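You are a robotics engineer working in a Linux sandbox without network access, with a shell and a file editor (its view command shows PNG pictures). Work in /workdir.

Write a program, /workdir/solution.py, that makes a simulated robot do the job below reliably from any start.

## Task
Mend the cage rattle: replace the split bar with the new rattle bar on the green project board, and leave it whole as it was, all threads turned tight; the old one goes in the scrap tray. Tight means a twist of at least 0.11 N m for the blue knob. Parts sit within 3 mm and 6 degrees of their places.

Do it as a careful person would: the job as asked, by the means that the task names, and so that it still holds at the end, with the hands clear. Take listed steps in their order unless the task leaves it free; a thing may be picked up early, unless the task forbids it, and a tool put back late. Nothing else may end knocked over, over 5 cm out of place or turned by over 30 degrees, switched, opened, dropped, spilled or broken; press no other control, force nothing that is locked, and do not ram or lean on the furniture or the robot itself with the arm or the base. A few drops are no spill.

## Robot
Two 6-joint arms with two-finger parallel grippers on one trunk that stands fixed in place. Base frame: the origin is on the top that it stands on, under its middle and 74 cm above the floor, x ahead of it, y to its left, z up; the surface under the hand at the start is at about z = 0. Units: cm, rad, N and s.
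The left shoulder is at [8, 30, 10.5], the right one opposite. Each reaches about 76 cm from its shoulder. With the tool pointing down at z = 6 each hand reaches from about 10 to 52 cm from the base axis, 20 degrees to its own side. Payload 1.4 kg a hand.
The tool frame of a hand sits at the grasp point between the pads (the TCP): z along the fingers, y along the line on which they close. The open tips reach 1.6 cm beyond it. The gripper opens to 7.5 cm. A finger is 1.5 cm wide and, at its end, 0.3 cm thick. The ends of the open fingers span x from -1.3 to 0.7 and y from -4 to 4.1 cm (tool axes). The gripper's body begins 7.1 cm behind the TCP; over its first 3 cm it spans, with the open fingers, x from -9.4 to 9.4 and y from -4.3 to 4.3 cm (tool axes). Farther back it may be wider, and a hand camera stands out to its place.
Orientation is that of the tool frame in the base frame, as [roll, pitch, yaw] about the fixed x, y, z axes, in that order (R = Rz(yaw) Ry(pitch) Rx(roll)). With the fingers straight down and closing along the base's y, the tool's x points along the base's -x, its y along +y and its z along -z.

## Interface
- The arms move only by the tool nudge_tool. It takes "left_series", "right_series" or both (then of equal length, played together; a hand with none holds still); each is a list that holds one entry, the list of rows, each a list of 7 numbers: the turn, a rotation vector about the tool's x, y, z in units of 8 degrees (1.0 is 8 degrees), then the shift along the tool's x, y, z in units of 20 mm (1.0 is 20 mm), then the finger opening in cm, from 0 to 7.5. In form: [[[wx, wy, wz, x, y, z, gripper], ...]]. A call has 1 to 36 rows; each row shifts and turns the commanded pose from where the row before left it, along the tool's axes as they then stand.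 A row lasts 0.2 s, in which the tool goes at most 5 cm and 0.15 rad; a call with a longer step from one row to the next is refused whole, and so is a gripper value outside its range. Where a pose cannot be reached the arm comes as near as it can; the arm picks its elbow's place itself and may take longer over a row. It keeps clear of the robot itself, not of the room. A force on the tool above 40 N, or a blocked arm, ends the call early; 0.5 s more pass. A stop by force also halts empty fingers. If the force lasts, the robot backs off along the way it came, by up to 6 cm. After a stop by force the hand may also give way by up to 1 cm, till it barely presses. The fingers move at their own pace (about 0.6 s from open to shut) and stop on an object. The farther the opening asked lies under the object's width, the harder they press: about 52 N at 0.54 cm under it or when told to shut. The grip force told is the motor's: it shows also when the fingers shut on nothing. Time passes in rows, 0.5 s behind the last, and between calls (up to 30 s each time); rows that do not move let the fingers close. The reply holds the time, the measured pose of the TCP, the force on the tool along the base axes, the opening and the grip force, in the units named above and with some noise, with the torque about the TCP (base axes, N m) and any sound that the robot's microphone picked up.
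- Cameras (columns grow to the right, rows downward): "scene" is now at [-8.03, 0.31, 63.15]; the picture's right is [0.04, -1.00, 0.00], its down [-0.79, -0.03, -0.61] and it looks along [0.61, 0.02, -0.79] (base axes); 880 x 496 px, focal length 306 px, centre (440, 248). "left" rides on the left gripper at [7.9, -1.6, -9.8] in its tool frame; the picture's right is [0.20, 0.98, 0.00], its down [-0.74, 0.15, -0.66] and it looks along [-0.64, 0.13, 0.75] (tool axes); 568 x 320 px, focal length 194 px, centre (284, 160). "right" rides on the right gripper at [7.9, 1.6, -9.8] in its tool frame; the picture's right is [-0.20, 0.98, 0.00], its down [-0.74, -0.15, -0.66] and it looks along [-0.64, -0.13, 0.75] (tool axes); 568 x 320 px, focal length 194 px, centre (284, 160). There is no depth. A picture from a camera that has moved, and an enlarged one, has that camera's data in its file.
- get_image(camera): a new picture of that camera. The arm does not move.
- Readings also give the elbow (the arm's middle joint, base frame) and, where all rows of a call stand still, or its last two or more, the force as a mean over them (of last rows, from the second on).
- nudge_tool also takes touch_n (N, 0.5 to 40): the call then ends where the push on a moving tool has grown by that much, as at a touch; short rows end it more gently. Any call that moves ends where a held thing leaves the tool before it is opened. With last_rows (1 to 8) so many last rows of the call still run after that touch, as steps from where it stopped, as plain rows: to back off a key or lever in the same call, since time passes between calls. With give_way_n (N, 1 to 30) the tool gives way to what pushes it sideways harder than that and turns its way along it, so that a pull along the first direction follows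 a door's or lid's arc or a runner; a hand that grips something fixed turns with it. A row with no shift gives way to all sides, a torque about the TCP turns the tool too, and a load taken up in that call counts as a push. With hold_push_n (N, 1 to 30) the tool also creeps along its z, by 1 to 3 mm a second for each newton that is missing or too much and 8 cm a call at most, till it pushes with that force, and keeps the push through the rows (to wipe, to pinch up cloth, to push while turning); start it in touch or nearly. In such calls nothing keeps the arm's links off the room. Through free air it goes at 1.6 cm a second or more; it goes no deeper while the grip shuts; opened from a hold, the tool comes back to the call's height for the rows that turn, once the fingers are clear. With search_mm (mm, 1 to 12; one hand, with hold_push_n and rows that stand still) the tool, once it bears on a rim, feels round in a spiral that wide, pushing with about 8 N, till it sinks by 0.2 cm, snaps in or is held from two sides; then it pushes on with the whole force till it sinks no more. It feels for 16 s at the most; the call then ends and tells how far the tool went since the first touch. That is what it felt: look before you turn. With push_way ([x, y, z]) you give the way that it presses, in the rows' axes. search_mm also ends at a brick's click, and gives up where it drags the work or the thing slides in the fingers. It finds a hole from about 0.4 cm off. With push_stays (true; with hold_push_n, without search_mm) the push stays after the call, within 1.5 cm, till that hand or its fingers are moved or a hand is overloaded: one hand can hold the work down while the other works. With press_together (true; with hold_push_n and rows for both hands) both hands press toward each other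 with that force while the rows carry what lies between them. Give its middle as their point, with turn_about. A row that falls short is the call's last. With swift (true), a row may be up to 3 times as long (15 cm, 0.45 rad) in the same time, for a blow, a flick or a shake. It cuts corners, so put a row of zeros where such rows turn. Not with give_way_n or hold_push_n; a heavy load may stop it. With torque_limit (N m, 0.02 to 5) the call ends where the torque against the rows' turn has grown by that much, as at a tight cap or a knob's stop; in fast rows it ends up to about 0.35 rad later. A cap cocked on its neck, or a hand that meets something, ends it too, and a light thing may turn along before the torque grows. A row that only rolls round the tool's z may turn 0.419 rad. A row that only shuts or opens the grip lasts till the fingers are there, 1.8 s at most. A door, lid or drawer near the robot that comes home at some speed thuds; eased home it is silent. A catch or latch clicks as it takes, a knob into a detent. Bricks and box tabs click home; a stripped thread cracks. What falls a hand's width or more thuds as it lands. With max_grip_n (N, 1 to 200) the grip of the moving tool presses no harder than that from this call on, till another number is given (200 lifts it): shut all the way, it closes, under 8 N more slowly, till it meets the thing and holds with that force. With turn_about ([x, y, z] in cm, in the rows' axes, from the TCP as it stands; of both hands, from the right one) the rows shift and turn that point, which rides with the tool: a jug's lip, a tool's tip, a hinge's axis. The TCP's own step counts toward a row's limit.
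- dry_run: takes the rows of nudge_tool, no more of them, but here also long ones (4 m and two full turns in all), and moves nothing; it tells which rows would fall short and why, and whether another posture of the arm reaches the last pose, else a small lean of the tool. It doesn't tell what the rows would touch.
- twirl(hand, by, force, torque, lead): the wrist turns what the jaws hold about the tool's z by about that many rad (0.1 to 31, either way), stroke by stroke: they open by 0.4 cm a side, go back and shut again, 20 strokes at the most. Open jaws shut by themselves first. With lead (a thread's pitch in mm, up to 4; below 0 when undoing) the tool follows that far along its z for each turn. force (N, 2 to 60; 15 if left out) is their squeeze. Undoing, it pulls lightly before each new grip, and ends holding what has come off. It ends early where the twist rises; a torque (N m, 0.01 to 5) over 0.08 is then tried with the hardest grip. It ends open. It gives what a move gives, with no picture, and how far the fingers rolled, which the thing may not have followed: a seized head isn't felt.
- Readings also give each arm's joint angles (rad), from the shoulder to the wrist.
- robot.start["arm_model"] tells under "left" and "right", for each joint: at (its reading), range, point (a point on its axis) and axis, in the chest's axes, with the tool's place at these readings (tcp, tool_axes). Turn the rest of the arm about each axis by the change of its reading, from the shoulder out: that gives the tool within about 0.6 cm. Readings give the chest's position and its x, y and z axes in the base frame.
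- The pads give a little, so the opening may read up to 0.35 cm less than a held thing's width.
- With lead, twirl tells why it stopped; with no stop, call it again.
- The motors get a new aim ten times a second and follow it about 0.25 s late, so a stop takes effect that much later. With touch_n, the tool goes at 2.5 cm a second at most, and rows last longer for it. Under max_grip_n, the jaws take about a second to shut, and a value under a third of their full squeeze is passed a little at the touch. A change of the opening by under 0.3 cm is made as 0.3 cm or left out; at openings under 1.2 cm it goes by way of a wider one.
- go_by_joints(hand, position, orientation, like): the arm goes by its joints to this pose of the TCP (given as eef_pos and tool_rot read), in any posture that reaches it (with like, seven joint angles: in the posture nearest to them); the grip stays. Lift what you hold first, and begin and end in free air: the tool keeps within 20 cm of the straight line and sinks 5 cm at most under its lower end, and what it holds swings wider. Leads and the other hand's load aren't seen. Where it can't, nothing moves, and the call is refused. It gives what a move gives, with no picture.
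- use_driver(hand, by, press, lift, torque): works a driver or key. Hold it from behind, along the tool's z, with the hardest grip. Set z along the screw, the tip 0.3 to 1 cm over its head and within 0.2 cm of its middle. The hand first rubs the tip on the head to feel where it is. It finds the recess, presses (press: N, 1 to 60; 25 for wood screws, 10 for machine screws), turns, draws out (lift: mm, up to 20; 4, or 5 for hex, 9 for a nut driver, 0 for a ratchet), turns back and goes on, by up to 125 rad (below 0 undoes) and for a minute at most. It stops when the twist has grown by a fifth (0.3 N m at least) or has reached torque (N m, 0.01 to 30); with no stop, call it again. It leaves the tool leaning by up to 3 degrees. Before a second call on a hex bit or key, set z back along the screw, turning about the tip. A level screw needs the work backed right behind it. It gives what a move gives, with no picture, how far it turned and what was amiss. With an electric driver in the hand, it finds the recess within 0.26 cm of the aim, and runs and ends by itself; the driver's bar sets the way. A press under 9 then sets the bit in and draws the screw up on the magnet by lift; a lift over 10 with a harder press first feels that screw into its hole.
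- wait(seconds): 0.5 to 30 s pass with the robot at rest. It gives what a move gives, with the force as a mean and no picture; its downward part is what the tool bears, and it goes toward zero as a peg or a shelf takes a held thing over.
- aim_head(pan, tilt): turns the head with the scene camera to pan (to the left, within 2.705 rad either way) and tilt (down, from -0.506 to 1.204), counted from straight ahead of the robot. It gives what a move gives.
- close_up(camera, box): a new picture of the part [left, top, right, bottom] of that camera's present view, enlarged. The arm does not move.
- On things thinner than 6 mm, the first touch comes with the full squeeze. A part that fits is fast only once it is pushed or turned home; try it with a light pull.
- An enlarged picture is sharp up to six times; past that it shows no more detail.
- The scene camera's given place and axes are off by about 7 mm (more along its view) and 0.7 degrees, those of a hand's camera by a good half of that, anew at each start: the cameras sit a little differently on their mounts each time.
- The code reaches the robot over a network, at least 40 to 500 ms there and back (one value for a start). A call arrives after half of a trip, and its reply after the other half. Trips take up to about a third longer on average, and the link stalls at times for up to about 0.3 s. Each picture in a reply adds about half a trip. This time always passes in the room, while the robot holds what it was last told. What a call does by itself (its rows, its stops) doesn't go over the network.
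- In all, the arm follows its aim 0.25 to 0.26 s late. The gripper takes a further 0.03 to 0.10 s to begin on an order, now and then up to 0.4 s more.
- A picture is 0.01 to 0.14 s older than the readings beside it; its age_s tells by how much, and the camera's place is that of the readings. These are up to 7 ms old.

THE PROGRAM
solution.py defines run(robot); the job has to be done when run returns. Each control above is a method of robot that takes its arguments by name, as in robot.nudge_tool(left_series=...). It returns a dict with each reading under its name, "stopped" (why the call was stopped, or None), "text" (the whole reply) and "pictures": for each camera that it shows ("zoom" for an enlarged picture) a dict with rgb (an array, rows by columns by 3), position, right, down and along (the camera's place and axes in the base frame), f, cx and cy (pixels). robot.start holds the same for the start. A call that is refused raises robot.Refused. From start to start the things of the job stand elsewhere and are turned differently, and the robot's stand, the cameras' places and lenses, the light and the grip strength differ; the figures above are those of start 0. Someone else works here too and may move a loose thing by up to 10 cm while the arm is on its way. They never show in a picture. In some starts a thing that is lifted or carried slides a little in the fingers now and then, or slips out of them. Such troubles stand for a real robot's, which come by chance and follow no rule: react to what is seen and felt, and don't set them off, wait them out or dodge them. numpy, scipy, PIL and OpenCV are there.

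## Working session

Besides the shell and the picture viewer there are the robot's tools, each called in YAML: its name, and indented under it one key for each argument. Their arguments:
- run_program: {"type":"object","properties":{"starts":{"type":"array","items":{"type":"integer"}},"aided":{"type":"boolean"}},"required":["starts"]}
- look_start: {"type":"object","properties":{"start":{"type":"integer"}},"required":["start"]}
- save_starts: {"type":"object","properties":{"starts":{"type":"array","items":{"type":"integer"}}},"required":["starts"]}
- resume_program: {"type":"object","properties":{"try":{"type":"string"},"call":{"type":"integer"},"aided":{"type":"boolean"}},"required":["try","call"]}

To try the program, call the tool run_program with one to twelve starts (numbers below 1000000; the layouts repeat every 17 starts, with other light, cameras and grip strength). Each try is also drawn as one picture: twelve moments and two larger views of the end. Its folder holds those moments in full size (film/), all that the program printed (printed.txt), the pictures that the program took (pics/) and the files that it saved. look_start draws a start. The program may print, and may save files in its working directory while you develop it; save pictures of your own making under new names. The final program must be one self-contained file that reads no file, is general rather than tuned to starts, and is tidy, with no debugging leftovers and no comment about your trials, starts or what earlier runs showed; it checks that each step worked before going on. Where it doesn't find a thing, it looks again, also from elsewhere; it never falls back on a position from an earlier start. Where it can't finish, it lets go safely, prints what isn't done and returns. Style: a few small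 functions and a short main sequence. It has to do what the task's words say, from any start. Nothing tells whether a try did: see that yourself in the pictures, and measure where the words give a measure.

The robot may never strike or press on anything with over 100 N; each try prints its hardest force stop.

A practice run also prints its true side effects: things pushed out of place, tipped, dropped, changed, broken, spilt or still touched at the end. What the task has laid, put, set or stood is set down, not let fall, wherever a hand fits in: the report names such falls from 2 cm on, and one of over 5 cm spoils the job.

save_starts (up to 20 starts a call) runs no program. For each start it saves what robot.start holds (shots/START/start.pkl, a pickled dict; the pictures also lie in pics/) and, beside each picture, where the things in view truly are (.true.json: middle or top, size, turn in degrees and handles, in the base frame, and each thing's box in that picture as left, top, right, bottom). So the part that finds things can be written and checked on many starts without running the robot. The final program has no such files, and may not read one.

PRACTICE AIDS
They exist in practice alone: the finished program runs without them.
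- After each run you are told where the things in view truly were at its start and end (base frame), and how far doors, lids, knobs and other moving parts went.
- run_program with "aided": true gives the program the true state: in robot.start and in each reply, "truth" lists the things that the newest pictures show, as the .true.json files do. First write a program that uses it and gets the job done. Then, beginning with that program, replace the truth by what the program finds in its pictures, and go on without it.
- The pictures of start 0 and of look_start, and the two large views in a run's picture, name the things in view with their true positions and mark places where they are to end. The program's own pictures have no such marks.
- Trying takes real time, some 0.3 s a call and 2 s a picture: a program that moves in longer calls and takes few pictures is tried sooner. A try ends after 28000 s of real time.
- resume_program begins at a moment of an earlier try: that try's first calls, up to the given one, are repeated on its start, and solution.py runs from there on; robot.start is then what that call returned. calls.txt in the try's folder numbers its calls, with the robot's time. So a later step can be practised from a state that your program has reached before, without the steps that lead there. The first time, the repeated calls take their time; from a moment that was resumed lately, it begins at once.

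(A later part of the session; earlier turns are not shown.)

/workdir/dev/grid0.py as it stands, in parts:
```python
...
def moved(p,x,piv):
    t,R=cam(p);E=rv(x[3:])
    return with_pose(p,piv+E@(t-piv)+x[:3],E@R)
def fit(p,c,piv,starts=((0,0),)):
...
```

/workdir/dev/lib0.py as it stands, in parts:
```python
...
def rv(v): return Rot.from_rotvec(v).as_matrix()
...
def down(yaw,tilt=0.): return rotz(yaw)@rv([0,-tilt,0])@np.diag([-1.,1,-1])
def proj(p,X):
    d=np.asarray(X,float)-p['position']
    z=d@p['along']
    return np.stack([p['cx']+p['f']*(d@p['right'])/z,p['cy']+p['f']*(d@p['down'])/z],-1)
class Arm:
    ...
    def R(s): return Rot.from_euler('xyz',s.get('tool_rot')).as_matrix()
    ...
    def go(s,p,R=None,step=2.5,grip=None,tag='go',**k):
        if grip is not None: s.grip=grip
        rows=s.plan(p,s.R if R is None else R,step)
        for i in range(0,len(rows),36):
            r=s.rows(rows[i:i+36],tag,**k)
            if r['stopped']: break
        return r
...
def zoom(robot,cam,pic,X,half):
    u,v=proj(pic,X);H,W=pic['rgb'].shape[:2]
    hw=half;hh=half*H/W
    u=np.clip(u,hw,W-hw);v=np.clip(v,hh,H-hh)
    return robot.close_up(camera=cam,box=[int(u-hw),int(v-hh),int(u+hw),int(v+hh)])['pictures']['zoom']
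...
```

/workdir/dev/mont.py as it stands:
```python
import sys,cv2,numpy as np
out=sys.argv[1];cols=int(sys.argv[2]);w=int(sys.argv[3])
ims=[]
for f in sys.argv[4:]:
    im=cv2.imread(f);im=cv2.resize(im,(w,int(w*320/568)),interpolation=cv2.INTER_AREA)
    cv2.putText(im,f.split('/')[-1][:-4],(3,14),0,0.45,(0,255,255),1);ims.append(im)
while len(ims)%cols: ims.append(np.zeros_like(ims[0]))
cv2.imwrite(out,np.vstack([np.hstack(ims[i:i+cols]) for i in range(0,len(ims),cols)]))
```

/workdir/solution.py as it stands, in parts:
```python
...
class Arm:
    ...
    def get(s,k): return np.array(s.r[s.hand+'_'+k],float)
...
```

View /tmp/m.png

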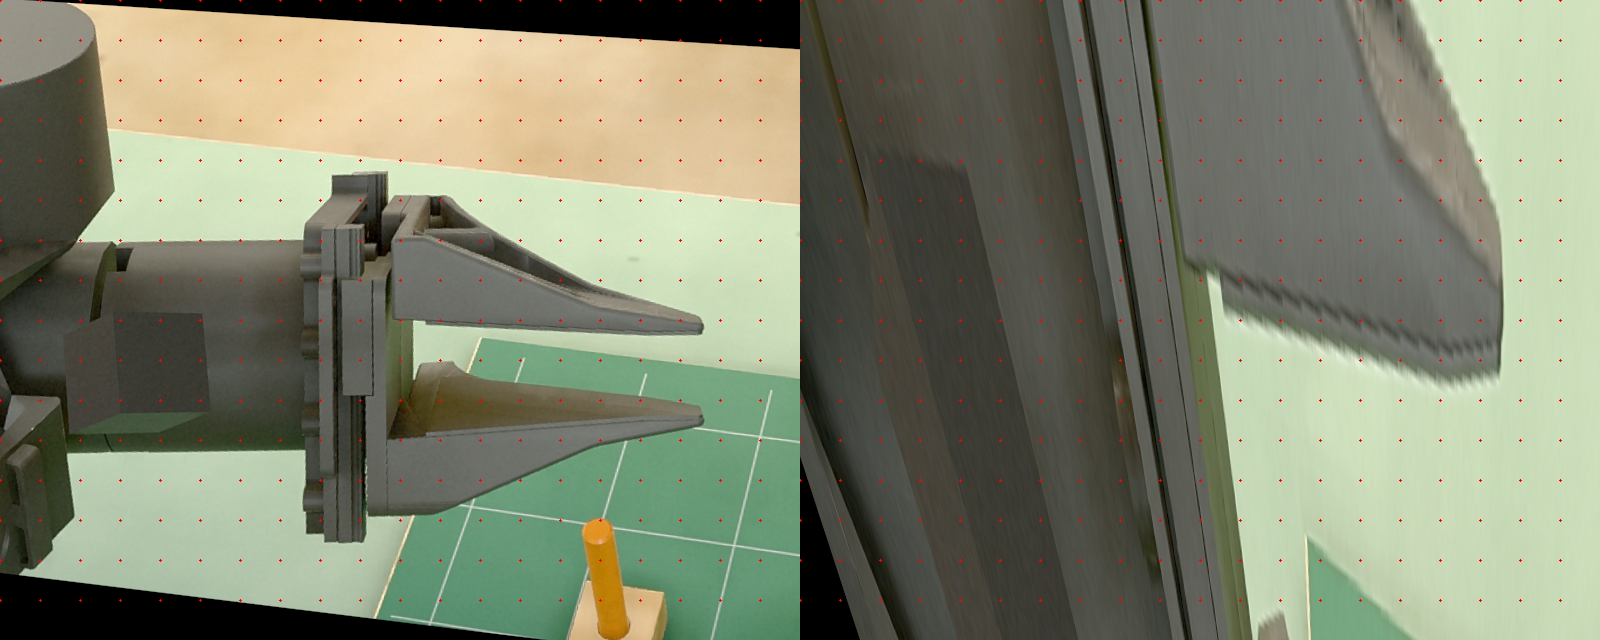

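```bash
cd /workdir && cat > dev/e5.py <<'EOF'
import pickle
def run(robot):
    L=Arm(robot,'left');R=Arm(robot,'right')
    L.go([24,16,16],down(0));L.go([20,5,15],down(0),grip=0.)
    R.go([24,-26,15],down(0.6,0.3));R.go([20,-14,12],down(np.pi/2,0.6))
    pic=robot.get_image(camera='right')['pictures']['right']
    z=zoom(robot,'right',pic,L.p+[2,0,4],70)
    z2=zoom(robot,'right',pic,L.p+[0,0,1],47)
    lp=robot.get_image(camera='left')['pictures']['left']
    pickle.dump(dict(p=L.p,R=L.R,z=z,z2=z2,pic=pic,lp=lp,rp=R.p),open('fing.pkl','wb'))
EOF
cat dev/lib0.py dev/e5.py > solution.py
```

```text
(no output)
```

run_program:
  starts: [0]
  aided: true

```text
start 0: the program ran to its end; ended at 9 s after 8 calls; force stops 0; side effects: none; picture: runs/008_start0/film.png
truly, at the start (base frame, cm): rattle bar middle [26.3, 3.6, 4.8], turned 90.0 degrees; rattle bar middle [26.3, 0.4, 4.8], turned 90.0 degrees; rattle bar middle [28.5, 15.0, 4.4], turned 90.0 degrees; rattle top middle [28.5, 2.0, 8.7], turned 90.0 degrees; blue knob middle [28.5, 2.0, 11.1], turned 90.0 degrees; rattle scrap top [28.5, -12.5, 1.2], turned 90.0 degrees; scrap tray middle [28.5, -12.5, 1.9], turned 90.0 degrees; rattle foot middle [28.5, 2.0, 5.7], turned 90.0 degrees; green project board middle [28.5, 2.0, 1.2], turned 90.0 degrees; pink t-shirt middle [13.9, 50.7, 3.2], its own corners (two of the hem, then the upper outer ends) [[24.1, 53.4, 0.2], [15.2, 54.9, 0.1], [6.6, 57.9, 0.3], [17.7, 41.4, 0.1]], the middle of its top edge [4.3, 47.3, 0.9], 23% lying open
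truly, at the end (base frame, cm): red rattle ring middle [28.5, 2.0, 3.0], turned 90.0 degrees; yellow rattle ring middle [28.5, 2.0, 4.5], turned 90.0 degrees; rattle bar middle [29.3, 4.6, 4.8], turned 90.0 degrees; rattle bar middle [26.3, 3.6, 4.8], turned 90.0 degrees; rattle bar middle [26.3, 0.4, 4.8], turned 90.0 degrees; rattle bar middle [29.3, -0.6, 4.8], turned 90.0 degrees; rattle bar middle [28.5, 15.0, 4.4], turned 90.0 degrees; rattle top middle [28.5, 2.0, 8.7], turned 90.0 degrees; blue knob middle [28.5, 2.0, 11.1], turned 90.0 degrees; split bar middle [31.2, 2.0, 4.8], turned 90.0 degrees; rattle scrap top [28.5, -12.5, 1.2], turned 90.0 degrees; scrap tray middle [28.5, -12.5, 1.9], turned 90.0 degrees; rattle foot middle [28.5, 2.0, 5.7], turned 90.0 degrees; green project board middle [28.5, 2.0, 1.2], turned 90.0 degrees
```

```bash
cd /workdir/dev && cat > t3.py <<'EOF'
from grid0 import *
import pickle
D=pickle.load(open('../runs/008_start0/fing.pkl','rb'));c=np.array([28.5,2,0])
x,ni,n,sd,_,_=fit(D['pic'],c,D['rp'],[(-1,-.3)]);print(x,ni,n)
z=moved(D['z'],x,D['rp']);z2=moved(D['z2'],x,D['rp'])
xl,ni,n,sd,_,_=fit(D['lp'],c,D['p'],[(.5,.8)]);print(xl,ni,n)
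R=rv(xl[3:])@D['R'];p=D['p']+xl[:3]+R@[0.06,-.5,0.15]
ims=[]
for zz,s,(a0,a1,b0,b1) in ((z,50,(-9,5,-10,3)),(z2,130,(-3.5,2.5,-3,2))):
    a=np.arange(int(a0*s),int(a1*s))/s;b=np.arange(int(b0*s),int(b1*s))/s
    A,B=np.meshgrid(a,b)
    X=p+A[...,None]*R[:,0]+B[...,None]*R[:,2]
    uv=proj(zz,X).astype(np.float32)
    im=cv2.remap(zz['rgb'],uv[...,0]-.5,uv[...,1]-.5,cv2.INTER_LINEAR)
    im=(255*(im/255.)**0.6).astype(np.uint8)
    for i in range(-12,12):
        for j in range(-12,12): cv2.circle(im,(int((j-a0)*s),int((i-b0)*s)),4 if i==j==0 else 2,(255,0,0),-1)
    ims.append(im)
cv2.imwrite('/tmp/m.png',np.hstack(ims)[...,::-1])
EOF
python3 t3.py
```

```text
[-0.71 -0.78 -0.28 -0.   -0.   -0.01] 733 861
[-0.52  0.64  0.02  0.04 -0.07 -0.06] 1855 2223
```

View /tmp/m.png

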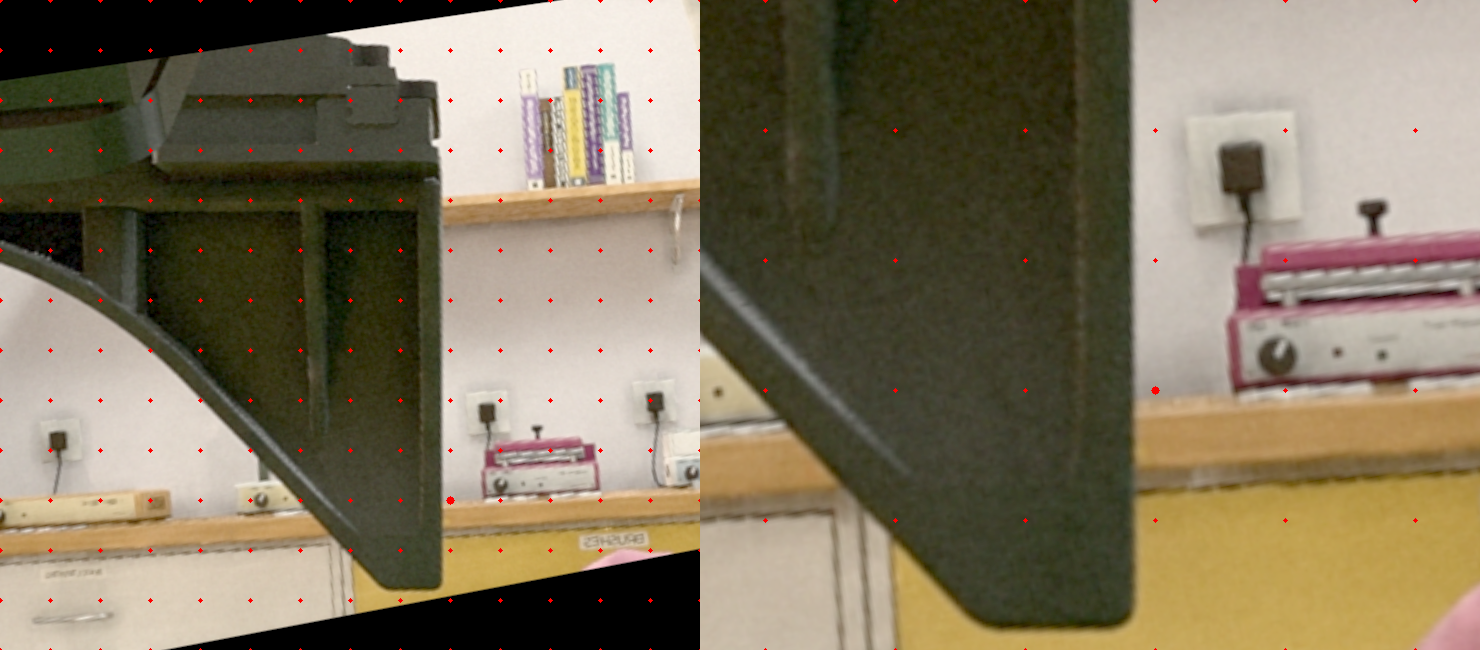

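```bash
cd /workdir/dev && cat > core.py <<'EOF'
import cv2
import numpy as np
from scipy.optimize import least_squares
from scipy.spatial.transform import Rotation

UP = np.array([0.0, 0.0, 1.0])

# Sizes of the things in cm; heights count from the table.
BOARD_Z = 0.8
BOARD_HALF = np.array([13.0, 22.0])
GRID_STEP, GRID_COUNT = 5.0, np.array([2, 4])
FINGERTIP = np.array([0.65, 3.91, 1.56])


class Trouble(Exception):
    """A step did not work."""


# ---------------------------------------------------------------- geometry

def turn(vector):
    return Rotation.from_rotvec(vector).as_matrix()


def turn_of(matrix):
    return Rotation.from_matrix(matrix).as_rotvec()


def heading(angle):
    return np.array([np.cos(angle), np.sin(angle), 0.0])


def bearing(vector):
    return float(np.arctan2(vector[1], vector[0]))


def wrap(angle, period=2 * np.pi):
    return (angle + period / 2) % period - period / 2


def unit(vector):
    return vector / np.linalg.norm(vector, axis=-1, keepdims=True)


def at(point, z):
    return np.array([point[0], point[1], z], float)


def flat(vector):
    return float(np.hypot(vector[0], vector[1]))


def pointing_down(yaw, lean=0.0):
    """Tool axes: closing line level, camera looking along yaw, fingers leaning that way."""
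    return turn(yaw * UP) @ turn([0, -lean, 0]) @ np.diag([-1.0, 1.0, -1.0])


class View:
    """A picture and the pose of the camera that took it."""

    def __init__(self, picture):
        self.rgb, self.f = picture["rgb"], picture["f"]
        self.middle = np.array([picture["cx"], picture["cy"]], float)
        self.eye = np.array(picture["position"], float)
        u, _, v = np.linalg.svd(np.array([picture["right"], picture["down"], picture["along"]]).T)
        self.axes = u @ v

    def posed(self, eye, axes):
        other = copy.copy(self)
        other.eye, other.axes = eye, axes
        return other

    def moved(self, change, pivot):
        rotation = turn(change[3:])
        return self.posed(pivot + rotation @ (self.eye - pivot) + change[:3], rotation @ self.axes)

    def pixels(self, points):
        local = (np.asarray(points, float) - self.eye) @ self.axes
        return self.middle + self.f * local[..., :2] / np.maximum(local[..., 2:], 1e-3)

    def rays(self, pixels):
        xy = (np.asarray(pixels, float) - self.middle) / self.f
        return xy @ self.axes[:, :2].T + self.axes[:, 2]

    def ground(self, pixels, z):
        rays = self.rays(pixels)
        return self.eye + rays * ((z - self.eye[2]) / np.minimum(rays[..., 2:], -1e-3))

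    def box(self, point, half_width):
        height, width = self.rgb.shape[:2]
        half = np.array([1.0, height / width]) * min(half_width, width / 2)
        centre = np.clip(self.pixels(point), half, [width, height] - half)
        return [int(round(x)) for x in (*(centre - half), *(centre + half))]


# ---------------------------------------------------------------- the board's grid

def board_green(rgb):
    red, green, blue = np.moveaxis(rgb.astype(np.float32), -1, 0)
    return (green > 1.45 * red) & (green > 1.1 * blue) & (green > 22)


def grid_marks(view):
    """Points on the thin pale lines of the board, with the lines' normals."""
    background = cv2.medianBlur(view.rgb, 9)
    inside = cv2.erode(board_green(background).astype(np.uint8), np.ones((7, 7), np.uint8)) > 0
    grey = cv2.GaussianBlur(view.rgb.mean(2).astype(np.float32), (0, 0), 1.0)
    gx, gy = cv2.Sobel(grey, -1, 1, 0) / 8, cv2.Sobel(grey, -1, 0, 1) / 8
    xx, xy, yy = (cv2.Sobel(grey, -1, i, 2 - i) / 4 for i in (2, 1, 0))
    bend = (xx + yy) / 2 - np.hypot((xx - yy) / 2, xy)
    angle = 0.5 * np.arctan2(2 * xy, xx - yy) + np.pi / 2
    normal = np.dstack([np.cos(angle), np.sin(angle)])
    offset = -(gx * normal[..., 0] + gy * normal[..., 1]) / np.minimum(bend, -1e-3)
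    found = inside & (bend < -1.3) & (np.abs(offset) < 0.55) & (grey > background.mean(2) + 3)
    marks = np.argwhere(found)[:, ::-1] + 0.5 + offset[found, None] * normal[found]
    steep = view.rays(marks)[:, 2] < -0.2
    return marks[steep], normal[found][steep]


class Board:
    """The project board. Its printed grid ties all cameras to one frame."""

    def __init__(self, centre, yaw):
        self.centre, self.axes = at(centre, BOARD_Z), turn(yaw * UP)

    def local(self, points):
        return ((points - self.centre) @ self.axes)[..., :2]

    def world(self, xy):
        return self.centre + np.asarray(xy, float) @ self.axes[:, :2].T

    def holds(self, points, margin=0.0):
        return (np.abs(self.local(points)) < BOARD_HALF - margin).all(-1)

    def misses(self, view, marks, normals):
        """How many pixels each mark lies off the nearest grid line of its direction."""
        here, along, across = (self.local(view.ground(marks + step, BOARD_Z))
                               for step in (0, normals[:, ::-1] * [1, -1], normals))
        row, axis = np.arange(len(marks)), np.argmin(np.abs(along - here), axis=1)
        value = here[row, axis]
        line = np.clip(np.round(value / GRID_STEP), -GRID_COUNT[axis], GRID_COUNT[axis]) * GRID_STEP
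        miss = (value - line) / np.maximum(np.abs(across - here)[row, axis], 1e-3)
        return np.where(np.abs(here[row, 1 - axis]) > BOARD_HALF[1 - axis] - 0.4, 30.0, miss)

    def spill(self, view):
        """The share of the board's colour that is seen just outside its outline."""
        green = cv2.erode(board_green(cv2.medianBlur(view.rgb, 5)).astype(np.uint8), np.ones((3, 3), np.uint8))
        points = view.ground(np.argwhere(green[::3, ::3])[:, ::-1] * 3.0 + 0.5, BOARD_Z)
        return np.sum(self.holds(points, -6.0) & ~self.holds(points, -0.5)) / max(len(points), 1)

    def register(self, view, pivot, wide=False):
        """The view with its camera moved so that the grid fits, or None."""
        marks, normals = grid_marks(view)
        if len(marks) < 200:
            return None
        scale = np.array([1, 1, 1, 0.05, 0.05, 0.05])
        few = slice(None, None, max(1, len(marks) // 400))

        def settle(shift):
            change = prior = np.r_[shift, 0, 0, 0.0]
            for width in (8.0, 3.0, 1.0):
                change = least_squares(
                    lambda x: np.r_[self.misses(view.moved(x, pivot), marks[few], normals[few]), (x - prior) / scale],
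                    change, loss="cauchy", f_scale=width, x_scale=scale, max_nfev=10).x
            return change

        def merit(change):
            moved = view.moved(change, pivot)
            return np.mean(np.abs(self.misses(moved, marks, normals)) < 1) - 3 * self.spill(moved)

        steps = (-1.7, 0.0, 1.7) if wide else (0.0,)
        change = max((settle([x, y, 0]) for x in steps for y in steps), key=merit)
        cells = [change + np.r_[self.axes @ [x, y, 0] * GRID_STEP, 0, 0, 0] for x in (-1, 0, 1) for y in (-1, 0, 1)]
        change = max(cells, key=lambda x: merit(x) - 0.01 * np.linalg.norm(x[:3]))
        change = least_squares(lambda x: self.misses(view.moved(x, pivot), marks, normals),
                               change, loss="cauchy", f_scale=0.4, x_scale=scale).x
        LOG('  register', change[:3], np.degrees(change[3:]), len(marks), round(merit(change), 2))
        if merit(change) > 0.55 and np.linalg.norm(change[3:]) < 0.25:
            return view.moved(change, pivot)
        return None if wide else self.register(view, pivot, wide=True)


# ---------------------------------------------------------------- the arms

def fingertip_pixel(view, guess):
    """The end of the dark finger that comes up from the bottom of the picture near guess."""
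    height, width = view.rgb.shape[:2]
    left, top = np.maximum(guess - [80, 90], 0).astype(int)
    right, bottom = np.minimum(guess + [80, 90], [width, height]).astype(int)
    light = cv2.GaussianBlur(view.rgb.max(2).astype(np.float32), (0, 0), 0.7)[top:bottom, left:right]
    dark = light < 0.5 * (np.percentile(light, 3) + np.percentile(light, 70))
    _, labels = cv2.connectedComponents(dark.astype(np.uint8))
    rows, columns = np.nonzero(labels == np.argmax(np.bincount(labels[-1], minlength=2)[1:]) + 1)
    if len(rows) < 200 or not 4 < rows.min() < len(light) - 8:
        return None
    column = columns[rows < rows.min() + 5].mean()
    profile = light[rows.min() - 4:rows.min() + 6, int(round(column))]
    row = rows.min() - 4 + np.sum((profile - profile[-1]) / max(profile[0] - profile[-1], 1.0))
    return np.array([left + column + 0.5, top + row])


class Arm:
    """One arm. Poses are true ones: the readings, set right by what its camera last saw of the grid."""

    def __init__(self, robot, hand):
        self.robot, self.hand, self.reply = robot, hand, robot.start
        self.model = robot.start["arm_model"][hand]
        self.chest = np.array(robot.start["chest position"])
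        self.base = at(self.chest + self.model["point"][0], 0.0)
        self.opening = 7.5
        self.shift, self.twist, self.mount = np.zeros(3), np.eye(3), np.zeros(3)
        self.located = False

    def reading(self, name):
        return np.array(self.reply[f"{self.hand}_{name}"], float)

    @property
    def read_axes(self):
        return Rotation.from_euler("xyz", self.reading("tool_rot")).as_matrix()

    @property
    def tcp(self):
        return self.reading("eef_pos") + self.shift

    @property
    def axes(self):
        return self.twist @ self.read_axes

    @property
    def width(self):
        return float(self.reading("grip_width"))

    def facing(self, point):
        return bearing(point - self.base)

    def forward(self, angles):
        """Tool position, axes and Jacobian at these joint angles."""
        rotation, offset, joints = np.eye(3), self.chest.copy(), []
        for angle, zero, point, axis in zip(angles, *(self.model[key] for key in ("at", "point", "axis"))):
            joints.append((rotation @ point + offset, rotation @ axis))
            step = cv2.Rodrigues(np.array(axis) * (angle - zero))[0]
            rotation, offset = rotation @ step, offset + rotation @ (point - step @ point)
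        tcp = rotation @ self.model["tcp"] + offset
        points, axes = np.array(joints).transpose(1, 0, 2)
        return tcp, rotation @ np.array(self.model["tool_axes"]).T, np.hstack([np.cross(axes, tcp - points), axes]).T

    def slack(self, tcp, axes):
        """How far (rad) the nearest joint stays from its end in this pose; below zero if out of reach."""
        tcp, axes = tcp - self.shift, self.twist.T @ axes
        angles = np.array(self.model["at"])
        aim = self.facing(tcp)
        angles[0] += aim * self.model["axis"][0][2]
        angles[6] += wrap(bearing(axes[:, 1]) - np.pi / 2 - aim) * np.sign(self.model["axis"][6][2])
        for _ in range(25):
            here, facing, jacobian = self.forward(angles)
            error = np.r_[tcp - here, turn_of(axes @ facing.T)]
            if np.abs(error).max() < 0.003:
                low, high = np.array(self.model["range"]).T
                return float(np.minimum(angles - low, high - angles)[high > low].min())
            step = np.linalg.pinv(jacobian) @ error
            angles = angles + step * min(1.0, 0.4 / np.abs(step).max())
        return -1.0

    def rows(self, poses, step=2.5):
        """Rows that lead from the present pose through the given ones."""
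        rows, (here, facing) = [], (self.tcp, self.axes)
        for tcp, axes in poses:
            spin, way = turn_of(facing.T @ axes), tcp - here
            count = int(max(1, np.ceil(np.linalg.norm(way) / step), np.ceil(np.linalg.norm(spin) / 0.12)))
            for i in range(count):
                shift = (facing @ turn(spin * i / count)).T @ way / count
                rows.append([*(spin / count / np.radians(8)), *(shift / 2), self.opening])
            here, facing = tcp, axes
        return rows

    def play(self, rows, **options):
        """Runs rows; tells why the robot stopped early, if it did."""
        for first in range(0, len(rows), 36):
            series = [[[float(x) for x in row] for row in rows[first:first + 36]]]
            self.reply = self.robot.nudge_tool(**{f"{self.hand}_series": series}, **options)
            TRACE(self, options)
            if self.reply["stopped"]:
                return self.reply["stopped"]
        return None

    def move(self, tcp, axes=None, step=2.5, **options):
        return self.play(self.rows([(tcp, self.axes if axes is None else axes)], step), **options)

    def settle(self, tcp, axes, within=0.06, tries=4):
        """Goes to a pose in free air and corrects what friction leaves over."""
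        for _ in range(tries):
            if np.linalg.norm(tcp - self.tcp) < within and np.linalg.norm(turn_of(axes @ self.axes.T)) < within / 8:
                break
            if self.move(tcp, axes):
                raise Trouble(f"the {self.hand} arm met something on its way")

    def fingers(self, opening, **options):
        self.opening = opening
        self.play([[0] * 6 + [opening]], **options)

    def as_read(self, picture):
        """The view of a hand picture with the camera's place on the gripper and the arm's error put right."""
        view = View(picture)
        eye = self.tcp + self.twist @ (view.eye - self.reading("eef_pos")) + self.axes @ self.mount
        return view.posed(eye, self.twist @ view.axes)

    def picture(self):
        return self.as_read(self.robot.get_image(camera=self.hand)["pictures"][self.hand])

    def close_up(self, view, point, half_width):
        box = view.box(point, half_width)
        return self.as_read(self.robot.close_up(camera=self.hand, box=box)["pictures"]["zoom"])

    def find_fingers(self):
        """Measures from the open fingertips where the camera truly sits on the gripper."""
        tips = self.tcp + (FINGERTIP * [[1, -1, 1], [1, 1, 1]]) @ self.axes.T
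        view = self.close_up(self.as_read(self.robot.start["pictures"][self.hand]), tips.mean(0), 100)
        seen = [fingertip_pixel(view, guess) for guess in view.pixels(tips)]
        if any(pixel is None for pixel in seen):
            return False
        fit = least_squares(lambda x: (view.pixels(tips - self.axes @ x) - seen).ravel(), np.zeros(3))
        LOG('mount', self.hand, fit.x, fit.fun)
        if np.abs(fit.fun).max() > 4 or np.linalg.norm(fit.x) > 3:
            return False
        self.mount = self.mount + fit.x
        return True

    def locate(self, board):
        """Takes a picture and learns from the grid in it where the hand truly is."""
        view = self.picture()
        true = board.register(view, self.tcp, wide=not self.located)
        if true is None:
            return None
        correction = true.axes @ view.axes.T
        self.shift = self.shift + true.eye + correction @ (self.tcp - view.eye) - self.tcp
        self.twist, self.located = correction @ self.twist, True
        return true
EOF
sed -i '1i import copy\n' core.py
cat > dbg.py <<'EOF'

np.set_printoptions(precision=2, suppress=True, linewidth=250)
def LOG(*a):
    with open('log.txt','a') as f: print(*a,file=f)
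def TRACE(s,options):
    r=s.reply
    extra=[l[:230] for l in r['text'].split('\n') if not l.startswith(('left_','right_','chest','head','t:')) and 'joints allow' not in l]
    A=s.axes
    LOG(s.hand[0],'t',r.get('t'),'p',s.tcp,'yaw %.0f'%np.degrees(bearing(A[:,1])-np.pi/2),'z',A[:2,2],'F',s.reading('contact_force'),'M',s.reading('moment'),'w',s.width,s.reading('finger_force'),options or '',r['stopped'] or '',extra or '')
def TRUTH(robot,tag=''):
    r=robot.get_image(camera='scene')
    out={}
    for t in r.get('truth',[]):
        if t['name'] in('pink t-shirt','rattle scrap','green project board'): continue
        out.setdefault(t['name'],[]).append(t)
    LOG('TRUTH',tag,'; '.join(f"{t['name'].replace('rattle ','')} {t['centre']} y{t['yaw']:.0f} t{t['tilt']}" for v in out.values() for t in v))
    return out
EOF
cat > e6.py <<'EOF'
def run(robot):
    c=np.array([t for t in robot.start['truth'] if t['name']=='green project board'][0]['centre'])
    board=Board(c,0)
    for hand,sg in (('left',1),('right',-1)):
        A=Arm(robot,hand);home=A.tcp,A.axes
        LOG(A.find_fingers())
        A.opening=1.5
        p=at(c+[-10,sg*4,0],14);R=pointing_down(-sg*np.pi/2)
        A.move(p+[0,sg*10,1],R);A.move(p,R);A.locate(board)
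        A.settle(at(p,3.4),R,0.2);A.locate(board)
        A.move(at(p,1.9),R,step=0.25,touch_n=6);A.locate(board)
        LOG('TOUCH',hand,A.tcp[2]-BOARD_Z,A.axes[2],A.reading('contact_force'))
        A.move(p,R);A.move(p+[0,sg*10,1],R);A.move(*home)
EOF
cat core.py dbg.py e6.py > ../solution.py
```

```text
(no output)
```

run_program:
  starts: [0,1,2]
  aided: true

```text
start 0: the program ran to its end; ended at 37 s after 28 calls; force stops 0; side effects: none; picture: runs/009_start0/film.png
truly, at the start (base frame, cm): rattle bar middle [26.3, 3.6, 4.8], turned 90.0 degrees; rattle bar middle [26.3, 0.4, 4.8], turned 90.0 degrees; rattle bar middle [28.5, 15.0, 4.4], turned 90.0 degrees; rattle top middle [28.5, 2.0, 8.7], turned 90.0 degrees; blue knob middle [28.5, 2.0, 11.1], turned 90.0 degrees; rattle scrap top [28.5, -12.5, 1.2], turned 90.0 degrees; scrap tray middle [28.5, -12.5, 1.9], turned 90.0 degrees; rattle foot middle [28.5, 2.0, 5.7], turned 90.0 degrees; green project board middle [28.5, 2.0, 1.2], turned 90.0 degrees; pink t-shirt middle [13.9, 50.7, 3.2], its own corners (two of the hem, then the upper outer ends) [[24.1, 53.4, 0.2], [15.2, 54.9, 0.1], [6.6, 57.9, 0.3], [17.7, 41.4, 0.1]], the middle of its top edge [4.3, 47.3, 0.9], 23% lying open
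truly, at the end (base frame, cm): red rattle ring middle [28.5, 2.0, 3.0], turned 90.0 degrees; yellow rattle ring middle [28.5, 2.0, 4.5], turned 90.0 degrees; rattle bar middle [29.3, 4.6, 4.8], turned 90.0 degrees; rattle bar middle [26.3, 3.6, 4.8], turned 90.0 degrees; rattle bar middle [26.3, 0.4, 4.8], turned 90.0 degrees; rattle bar middle [28.5, 15.0, 4.4], turned 90.0 degrees; rattle top middle [28.5, 2.0, 8.7], turned 90.0 degrees; blue knob middle [28.5, 2.0, 11.1], turned 90.0 degrees; split bar middle [31.2, 2.0, 4.8], turned 90.0 degrees; rattle scrap top [28.5, -12.5, 1.2], turned 90.0 degrees; scrap tray middle [28.5, -12.5, 1.9], turned 90.0 degrees; rattle foot middle [28.5, 2.0, 5.7], turned 90.0 degrees; green project board middle [28.5, 2.0, 1.2], turned 90.0 degrees; pink t-shirt middle [13.9, 50.7, 3.2], its own corners (two of the hem, then the upper outer ends) [[24.1, 53.4, 0.2], [15.2, 54.9, 0.1], [6.6, 57.9, 0.3], [17.7, 41.4, 0.1]], the middle of its top edge [4.3, 47.3, 0.9], 23% lying open

start 1: the program ran to its end; ended at 48 s after 28 calls; force stops 0; side effects: none; picture: runs/009_start1/film.png
truly, at the start (base frame, cm): rattle bar middle [31.3, -1.4, 4.8], turned 90.0 degrees; rattle bar middle [31.3, -4.6, 4.8], turned 90.0 degrees; rattle bar middle [33.5, 10.0, 4.4], turned 90.0 degrees; rattle top middle [33.5, -3.0, 8.7], turned 90.0 degrees; blue knob middle [33.5, -3.0, 11.1], turned 90.0 degrees; rattle scrap top [33.5, -17.5, 1.2], turned 90.0 degrees; scrap tray middle [33.5, -17.5, 1.9], turned 90.0 degrees; pink t-shirt middle [18.9, 45.7, 3.2], its own corners (two of the hem, then the upper outer ends) [[29.1, 48.4, 0.2], [20.2, 49.9, 0.1], [11.6, 52.9, 0.3], [22.7, 36.4, 0.1]], the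 middle of its top edge [9.3, 42.3, 0.9], 23% lying open; rattle foot middle [33.5, -3.0, 5.7], turned 90.0 degrees; green project board middle [33.5, -3.0, 1.2], turned 90.0 degrees
truly, at the end (base frame, cm): red rattle ring middle [33.5, -3.0, 3.0], turned 90.0 degrees; yellow rattle ring middle [33.5, -3.0, 4.5], turned 90.0 degrees; rattle bar middle [34.3, -0.4, 4.8], turned 90.0 degrees; rattle bar middle [31.3, -1.4, 4.8], turned 90.0 degrees; rattle bar middle [31.3, -4.6, 4.8], turned 90.0 degrees; rattle bar middle [34.3, -5.6, 4.8], turned 90.0 degrees; rattle bar middle [33.5, 10.0, 4.4], turned 90.0 degrees; rattle top middle [33.5, -3.0, 8.7], turned 90.0 degrees; blue knob middle [33.5, -3.0, 11.1], turned 90.0 degrees; split bar middle [36.2, -3.0, 4.8], turned 90.0 degrees; rattle scrap top [33.5, -17.5, 1.2], turned 90.0 degrees; scrap tray middle [33.5, -17.5, 1.9], turned 90.0 degrees; pink t-shirt middle [18.9, 45.7, 3.2], its own corners (two of the hem, then the upper outer ends) [[29.1, 48.4, 0.2], [20.2, 49.9, 0.1], [11.6, 52.9, 0.3], [22.7, 36.4, 0.1]], the middle of its top edge [9.3, 42.3, 0.9], 23% lying open; rattle foot middle [33.5, -3.0, 5.7], turned 90.0 degrees; green project board middle [33.5, -3.0, 1.2], turned 90.0 degrees

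start 2: the program ran to its end; ended at 40 s after 28 calls; force stops 0; side effects: none; picture: runs/009_start2/film.png
truly, at the start (base frame, cm): red rattle ring middle [38.5, 2.0, 3.0], turned 90.0 degrees; rattle bar middle [39.3, 4.6, 4.8], turned 90.0 degrees; rattle bar middle [36.3, 3.6, 4.8], turned 90.0 degrees; rattle bar middle [36.3, 0.4, 4.8], turned 90.0 degrees; rattle bar middle [38.5, 15.0, 4.4], turned 90.0 degrees; rattle top middle [38.5, 2.0, 8.7], turned 90.0 degrees; blue knob middle [38.5, 2.0, 11.1], turned 90.0 degrees; rattle scrap top [38.5, -12.5, 1.2], turned 90.0 degrees; scrap tray middle [38.5, -12.5, 1.9], turned 90.0 degrees; pink t-shirt middle [23.9, 50.7, 3.2], its own corners (two of the hem, then the upper outer ends) [[34.1, 53.4, 0.2], [25.2, 54.9, 0.1], [16.6, 57.9, 0.3], [27.7, 41.4, 0.1]], the middle of its top edge [14.3, 47.3, 0.9], 23% lying open; rattle foot middle [38.5, 2.0, 5.7], turned 90.0 degrees; green project board middle [38.5, 2.0, 1.2], turned 90.0 degrees
truly, at the end (base frame, cm): red rattle ring middle [38.5, 2.0, 3.0], turned 90.0 degrees; yellow rattle ring middle [38.5, 2.0, 4.5], turned 90.0 degrees; rattle bar middle [39.3, 4.6, 4.8], turned 90.0 degrees; rattle bar middle [36.3, 3.6, 4.8], turned 90.0 degrees; rattle bar middle [36.3, 0.4, 4.8], turned 90.0 degrees; rattle bar middle [39.3, -0.6, 4.8], turned 90.0 degrees; rattle bar middle [38.5, 15.0, 4.4], turned 90.0 degrees; rattle top middle [38.5, 2.0, 8.7], turned 90.0 degrees; blue knob middle [38.5, 2.0, 11.1], turned 90.0 degrees; split bar middle [41.2, 2.0, 4.8], turned 90.0 degrees; rattle scrap top [38.5, -12.5, 1.2], turned 90.0 degrees; scrap tray middle [38.5, -12.5, 1.9], turned 90.0 degrees; pink t-shirt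 middle [23.9, 50.7, 3.2], its own corners (two of the hem, then the upper outer ends) [[34.1, 53.4, 0.2], [25.2, 54.9, 0.1], [16.6, 57.9, 0.3], [27.7, 41.4, 0.1]], the middle of its top edge [14.3, 47.3, 0.9], 23% lying open; rattle foot middle [38.5, 2.0, 5.7], turned 90.0 degrees; green project board middle [38.5, 2.0, 1.2], turned 90.0 degrees
```

```bash
cd /workdir && grep -h -E "TOUCH|mount" runs/009_start*/log.txt; sed -n 1,16p runs/009_start2/log.txt | cut -c1-260
```

```text
mount left [ 0.56  0.51 -0.2 ] [-0.18  1.08  0.2  -1.16]
TOUCH left 1.8199610917178044 [ 0.01 -0.01 -1.  ] [-1.4  1.7  0.1]
mount right [0.66 0.07 0.22] [ 0.09  0.55 -0.09 -0.51]
TOUCH right 1.7704813429154218 [ 0.01  0.   -1.  ] [1.7 3.9 3.1]
mount left [-1.08  0.83  0.8 ] [ 0.17 -0.92 -0.18  1.01]
TOUCH left 1.795192321790877 [ 0.01 -0.   -1.  ] [-1.2  3.4  0.9]
mount right [ 0.25 -0.21  0.04] [ 0.18  1.02 -0.16 -0.95]
TOUCH right 1.8138060931741748 [ 0.01 -0.01 -1.  ] [-2.2 -2.5 -0.5]
TOUCH left 1.9493679336099066 [ 0.01 -0.   -1.  ] [-2.3  2.6 -1.3]
mount right [-0.69 -0.14  0.43] [-0.04 -0.22  0.04  0.2 ]
TOUCH right 1.8442817057901852 [ 0.01  0.01 -1.  ] [-3.6 -3.4 -0.1]
False
l t 3.7 p [28.48 15.91 15.  ] yaw -89 z [-0.   -0.01] F [ 2.5 -1.9  1.4] M [-0.05  0.02 -0.02] w 1.55 0.0   
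l t 5.2 p [28.31  5.88 13.91] yaw -92 z [-0.   -0.01] F [-2.1  2.9 -1.5] M [-0.06  0.03 -0.02] w 1.55 0.1   
  register [0.02 0.36 0.25] [ 2.73 -2.45 -1.88] 1526 0.85
l t 7.4 p [27.95  6.27  3.69] yaw -90 z [0.   0.03] F [-0.8 -0.5  1.2] M [ 0.06 -0.01 -0.06] w 1.55 0.1   
l t 8.4 p [28.64  5.8   3.26] yaw -89 z [ 0.01 -0.01] F [ 0.3 -1.4  0.5] M [ 0.07 -0.05  0.02] w 1.55 0.1   
l t 9.3 p [28.55  5.76  3.21] yaw -90 z [ 0.   -0.01] F [-2.2  0.1 -0.5] M [ 0.01 -0.01  0.03] w 1.55 0.1   
l t 10.2 p [28.48  5.92  3.39] yaw -90 z [-0. -0.] F [-1.3  0.6 -1.3] M [-0.02  0.02  0.02] w 1.55 0.1   
  register [ 0.09  0.33 -0.14] [0.27 0.21 0.27] 1676 0.93
l t 12.6 p [28.55  6.2   2.7 ] yaw -90 z [-0.    0.01] F [-2.3  2.6 -1.3] M [ 0.01 -0.02 -0.01] w 1.55 0.0 {'touch_n': 6} stopped in row 6 (left hand): the force on the tool changed by as much as was asked; the commanded pose now lies on the row's line, as far
  register [-0.   -0.02  0.04] [ 0.1  -0.08 -0.15] 1653 0.94
TOUCH left 1.9493679336099066 [ 0.01 -0.   -1.  ] [-2.3  2.6 -1.3]
l t 14.7 p [29.29  6.29 13.56] yaw -90 z [ 0.01 -0.01] F [-0.4  0.5 -1. ] M [ 0.01 -0.06  0.04] w 1.55 0.0   
l t 16.3 p [28.02 16.45 14.96] yaw -90 z [-0.01  0.01] F [ 1.7 -1.6  2.1] M [ 0.   -0.03  0.01] w 1.55 0.0   
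l t 19.8 p [39.64 29.74 11.6 ] yaw -2 z [ 0.   -0.01] F [-5.   0.6 -2.1] M [ 0.03 -0.07  0.  ] w 1.55 0.0   
mount right [-0.69 -0.14  0.43] [-0.04 -0.22  0.04  0.2 ]
```

```bash
cd /workdir && python3 dev/mont.py /tmp/m.png 3 568 runs/009_start2/pics/000_left.png $(ls runs/009_start2/pics/*zoom.png)
```

```text
(no output)
```

View /tmp/m.png

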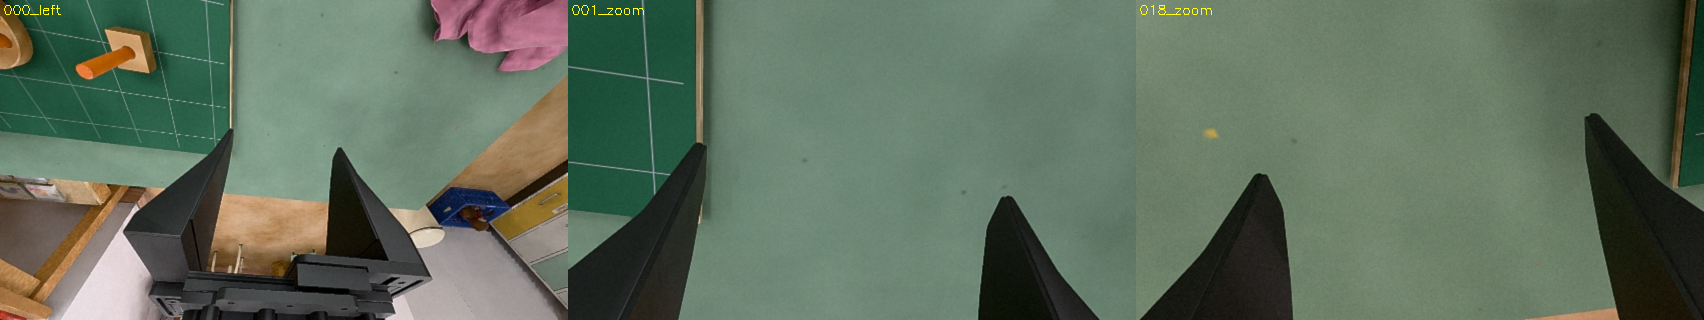

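```bash
cd /workdir/dev && sed -i 's/FINGERTIP = np.array(\[0.65, 3.91, 1.56\])/FINGERTIP = np.array([0.65, 3.985, 1.56])/' core.py && python3 - <<'EOF'
s=open('core.py').read()
s=s.replace('self.close_up(self.as_read(self.robot.start["pictures"][self.hand]), tips.mean(0), 100)','self.close_up(self.picture(), tips.mean(0), 100)')
open('core.py','w').write(s)
EOF
cat > e7.py <<'EOF'
def setup(robot):
    c=np.array([t for t in robot.start['truth'] if t['name']=='green project board'][0]['centre'])
    board=Board(c,0)
    robot.aim_head(pan=float(np.arctan2(c[1], c[0]+8)), tilt=0.95)
    arms=[]
    for hand,sg in (('left',1),('right',-1)):
        A=Arm(robot,hand)
        A.move(np.array([33,31*sg,15.]),pointing_down(0.6*sg))
        LOG(A.find_fingers());arms.append(A)
    return c,board,arms
def scenezoom(robot,X,half=70):
    v=View(robot.get_image(camera='scene')['pictures']['scene'])
    return robot.close_up(camera='scene',box=v.box(X,half))
def tw(A,**k):
    A.reply=A.robot.twirl(hand=A.hand,**k);TRACE(A,k);LOG(A.reply['text'][:0])
def run(robot):
    c,board,(L,R)=setup(robot)
    a=L.facing(c);ax=pointing_down(a+0.3)
    L.opening=4.5
    L.move(at(c+[-3,12,0],16),pointing_down(a,0.15));L.locate(board)
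    L.move(at(c,16),pointing_down(a+0.3,0.15));L.locate(board)
    L.settle(at(c,14.5),ax);L.locate(board)
    L.settle(at(c,11.9),ax);L.locate(board);L.settle(at(c,11.9),ax)
    v=L.picture();L.close_up(v,L.tcp,70)
    TRUTH(robot);scenezoom(robot,at(c,8))
    for i in range(4):
        tw(L,by=-2,force=15,lead=-1.5)
        TRUTH(robot)
EOF
cat core.py dbg.py e7.py > ../solution.py
```

```text
(no output)
```

run_program:
  starts: [0]
  aided: true

```text
start 0: the program ran to its end; ended at 105 s after 38 calls; force stops 0; side effects: rattle knob is still touched; picture: runs/010_start0/film.png
truly, at the start (base frame, cm): rattle bar middle [26.3, 3.6, 4.8], turned 90.0 degrees; rattle bar middle [26.3, 0.4, 4.8], turned 90.0 degrees; rattle bar middle [28.5, 15.0, 4.4], turned 90.0 degrees; rattle top middle [28.5, 2.0, 8.7], turned 90.0 degrees; blue knob middle [28.5, 2.0, 11.1], turned 90.0 degrees; rattle scrap top [28.5, -12.5, 1.2], turned 90.0 degrees; scrap tray middle [28.5, -12.5, 1.9], turned 90.0 degrees; rattle foot middle [28.5, 2.0, 5.7], turned 90.0 degrees; green project board middle [28.5, 2.0, 1.2], turned 90.0 degrees; pink t-shirt middle [13.9, 50.7, 3.2], its own corners (two of the hem, then the upper outer ends) [[24.1, 53.4, 0.2], [15.2, 54.9, 0.1], [6.6, 57.9, 0.3], [17.7, 41.4, 0.1]], the middle of its top edge [4.3, 47.3, 0.9], 23% lying open
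truly, at the end (base frame, cm): red rattle ring middle [25.7, 0.7, 3.1], turned -113.0 degrees; rattle bar middle [24.0, -1.4, 4.8], turned -114.0 degrees; rattle bar middle [27.1, -1.7, 4.9], turned -114.0 degrees; rattle bar middle [28.4, 1.2, 5.0], turned -114.0 degrees; rattle bar middle [26.0, 3.3, 5.0], turned -114.0 degrees; rattle bar middle [28.5, 15.0, 4.4], turned 90.0 degrees; rattle top middle [25.7, 0.5, 8.8], turned -114.0 degrees; blue knob middle [25.6, 0.5, 11.2], turned -110.0 degrees; split bar middle [23.3, 1.7, 4.9], turned -114.0 degrees; rattle scrap top [28.5, -12.5, 1.2], turned 90.0 degrees; rattle foot middle [25.7, 0.6, 5.8], turned -114.0 degrees; green project board middle [28.5, 2.0, 1.2], turned 90.0 degrees; scrap tray middle [28.5, -12.5, 1.9], turned 90.0 degrees
```

```bash
cd /workdir && tail -n +5 runs/010_start0/log.txt | cut -c1-420; python3 dev/mont.py /tmp/m.png 3 568 $(ls runs/010_start0/pics/*zoom.png | tail -n 2) runs/010_start0/film/08*
```

```text
mount right [0.71 0.08 0.09] [ 0.53  2.91 -0.49 -2.68]
True
l t 8.0 p [25.69 13.94 15.89] yaw -49 z [ 0.09 -0.1 ] F [-2.4  0.8 -1.7] M [ 0.02 -0.02  0.04] w 4.49 0.0   
  register [0.24 0.16 0.04] [ 3.38 -3.32 -2.39] 1732 0.94
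l t 10.0 p [29.34  1.72 16.68] yaw -36 z [ 0.14 -0.1 ] F [-2.1  2.2 -1.4] M [ 0.   -0.06 -0.03] w 4.49 0.0   
  register [ 0.13 -0.22 -0.17] [-0.88 -1.08 -0.94] 1340 0.95
l t 11.2 p [28.28  1.88 14.99] yaw -34 z [ 0.04 -0.03] F [-0.3  0.8  1.7] M [ 0.02 -0.04 -0.02] w 4.49 0.0   ['left hand out of reach, approached as far as the arm can: row 2 (row 2: joint 4 at its end (1 is at the shoulder); short by 0.3 cm and 0.035 rad)']
l t 12.0 p [28.21  1.96 14.66] yaw -34 z [ 0.02 -0.02] F [-1.4  0.4  1.3] M [-0.02 -0.02  0.02] w 4.49 0.1   
l t 12.8 p [28.26  2.04 14.39] yaw -34 z [ 0.01 -0.01] F [-1.4  2.5 -1.8] M [ 0.   -0.05  0.02] w 4.49 0.0   
l t 13.8 p [28.28  2.07 14.39] yaw -33 z [ 0.01 -0.01] F [ 1.2 -0.3  0.1] M [-0.01 -0.04  0.01] w 4.49 0.2   
  register [-0.23 -0.1  -0.1 ] [-0.05  0.33 -0.42] 1823 0.94
l t 14.9 p [27.79  2.33 12.12] yaw -34 z [-0.02  0.01] F [-0.8 -0.5  0.4] M [-0.02  0.06  0.02] w 4.49 0.0   
l t 15.7 p [28.6   1.79 11.68] yaw -34 z [-0. -0.] F [-2.4  2.9 -0.8] M [0.01 0.07 0.05] w 4.49 0.1   
l t 16.4 p [28.58  1.85 11.66] yaw -34 z [-0.  0.] F [ 3.2 -5.   1.5] M [0.01 0.03 0.01] w 4.49 0.1   
l t 17.2 p [28.63  1.94 11.77] yaw -34 z [-0. -0.] F [ 1.3 -2.2 -1. ] M [0.   0.01 0.01] w 4.49 0.0   
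  register [ 0.01 -0.02 -0.09] [ 0.08  0.35 -0.03] 1943 0.94
l t 18.2 p [28.37  2.1  11.99] yaw -34 z [-0. -0.] F [ 3.7 -3.5  1. ] M [0.01 0.04 0.02] w 4.49 0.1   
l t 19.0 p [28.51  2.14 12.  ] yaw -34 z [ 0. -0.] F [-0.7  0.2 -0.8] M [-0.03  0.05  0.03] w 4.49 0.0   
l t 19.9 p [28.66  1.91 11.96] yaw -34 z [ 0.01 -0.01] F [-2.5  3.  -1.5] M [-0.03 -0.03  0.02] w 4.49 0.1   
l t 20.7 p [28.56  1.93 11.84] yaw -34 z [ 0. -0.] F [ 2.2 -2.   1.1] M [-0.05  0.02 -0.01] w 4.49 0.0   
TRUTH  bar [26.3, 3.6, 4.8] y90 t0; bar [26.3, 0.4, 4.8] y90 t0; bar [28.5, 15.0, 4.4] y90 t0; top [28.5, 2.0, 8.7] y90 t0; blue knob [28.5, 2.0, 11.1] y90 t0; foot [28.5, 2.0, 5.7] y90 t0; scrap tray [28.5, -12.5, 1.9] y90 t0
l t 57.4 p [28.33  0.73 12.1 ] yaw 59 z [-0.01  0.01] F [ 3.1 -3.4  1.3] M [0.04 0.01 0.  ] w 2.67 14.3 {'by': -2, 'force': 15, 'lead': -1.5} the arm has no room for the strokes ['fingers rolled: -1.92', 'strokes: 4', 'stopped: the arm has no room for the strokes']

TRUTH  red ring [27.7, 1.1, 3.1] y175 t3; bar [25.3, 2.1, 5.1] y174 t3; bar [26.0, -1.0, 5.0] y174 t3; bar [29.1, -1.3, 4.8] y174 t3; bar [30.4, 1.6, 4.8] y174 t3; bar [28.5, 15.0, 4.4] y90 t0; top [28.0, 0.9, 8.8] y174 t3; blue knob [28.0, 0.9, 11.3] y-179 t3; foot [27.8, 1.0, 5.9] y175 t3; scrap tray [28.5, -12.5, 1.9] y90 t0
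l t 100.9 p [27.5   1.22 11.96] yaw 53 z [0.   0.02] F [0.3 1.  0. ] M [ 0.05  0.01 -0.02] w 0.0 5.2 {'by': -2, 'force': 15, 'lead': -1.5} the grip shut on nothing ['fingers rolled: -0.82', 'strokes: 2', 'stopped: the grip shut on nothing']

TRUTH  red ring [25.7, 0.7, 3.1] y-111 t2; bar [23.9, -1.4, 4.8] y-112 t2; bar [27.1, -1.6, 4.8] y-112 t2; bar [28.3, 1.3, 4.9] y-113 t2; bar [25.9, 3.4, 5.0] y-113 t2; bar [28.5, 15.0, 4.4] y90 t0; top [25.7, 0.6, 8.8] y-113 t2; blue knob [25.6, 0.5, 11.2] y-108 t2; split bar [23.2, 1.7, 4.9] y-113 t2; foot [25.7, 0.7, 5.8] y-112 t2; scrap tray [28.5, -12.5, 1.9] y90 t0
l t 103.1 p [27.57  1.18 11.97] yaw 53 z [0.01 0.01] F [-0.1  0.6 -0.3] M [ 0.05 -0.02 -0.02] w 0.0 5.0 {'by': -2, 'force': 15, 'lead': -1.5} the jaws are shut, and hold nothing ['fingers rolled: 0.0', 'strokes: 0', 'stopped: the jaws are shut, and hold nothing']

TRUTH  red ring [25.7, 0.7, 3.1] y-112 t2; bar [24.0, -1.4, 4.8] y-114 t2; bar [27.1, -1.7, 4.8] y-113 t2; bar [28.4, 1.2, 4.9] y-114 t2; bar [26.0, 3.3, 5.0] y-114 t2; bar [28.5, 15.0, 4.4] y90 t0; top [25.7, 0.5, 8.8] y-114 t2; blue knob [25.6, 0.5, 11.2] y-110 t2; split bar [23.3, 1.7, 4.9] y-114 t2; foot [25.7, 0.6, 5.8] y-113 t2; scrap tray [28.5, -12.5, 1.9] y90 t0
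l t 105.3 p [27.58  1.17 11.97] yaw 53 z [0.01 0.01] F [ 0.   0.1 -1. ] M [ 0.03  0.02 -0.01] w 0.0 5.3 {'by': -2, 'force': 15, 'lead': -1.5} the jaws are shut, and hold nothing ['fingers rolled: 0.0', 'strokes: 0', 'stopped: the jaws are shut, and hold nothing']

TRUTH  red ring [25.7, 0.7, 3.1] y-113 t2; bar [24.0, -1.4, 4.8] y-114 t2; bar [27.1, -1.7, 4.9] y-114 t2; bar [28.4, 1.2, 5.0] y-114 t2; bar [26.0, 3.3, 5.0] y-114 t2; bar [28.5, 15.0, 4.4] y90 t0; top [25.7, 0.5, 8.8] y-114 t2; blue knob [25.6, 0.5, 11.2] y-110 t2; split bar [23.3, 1.7, 4.9] y-114 t2; foot [25.7, 0.6, 5.8] y-113 t2; scrap tray [28.5, -12.5, 1.9] y90 t0
```

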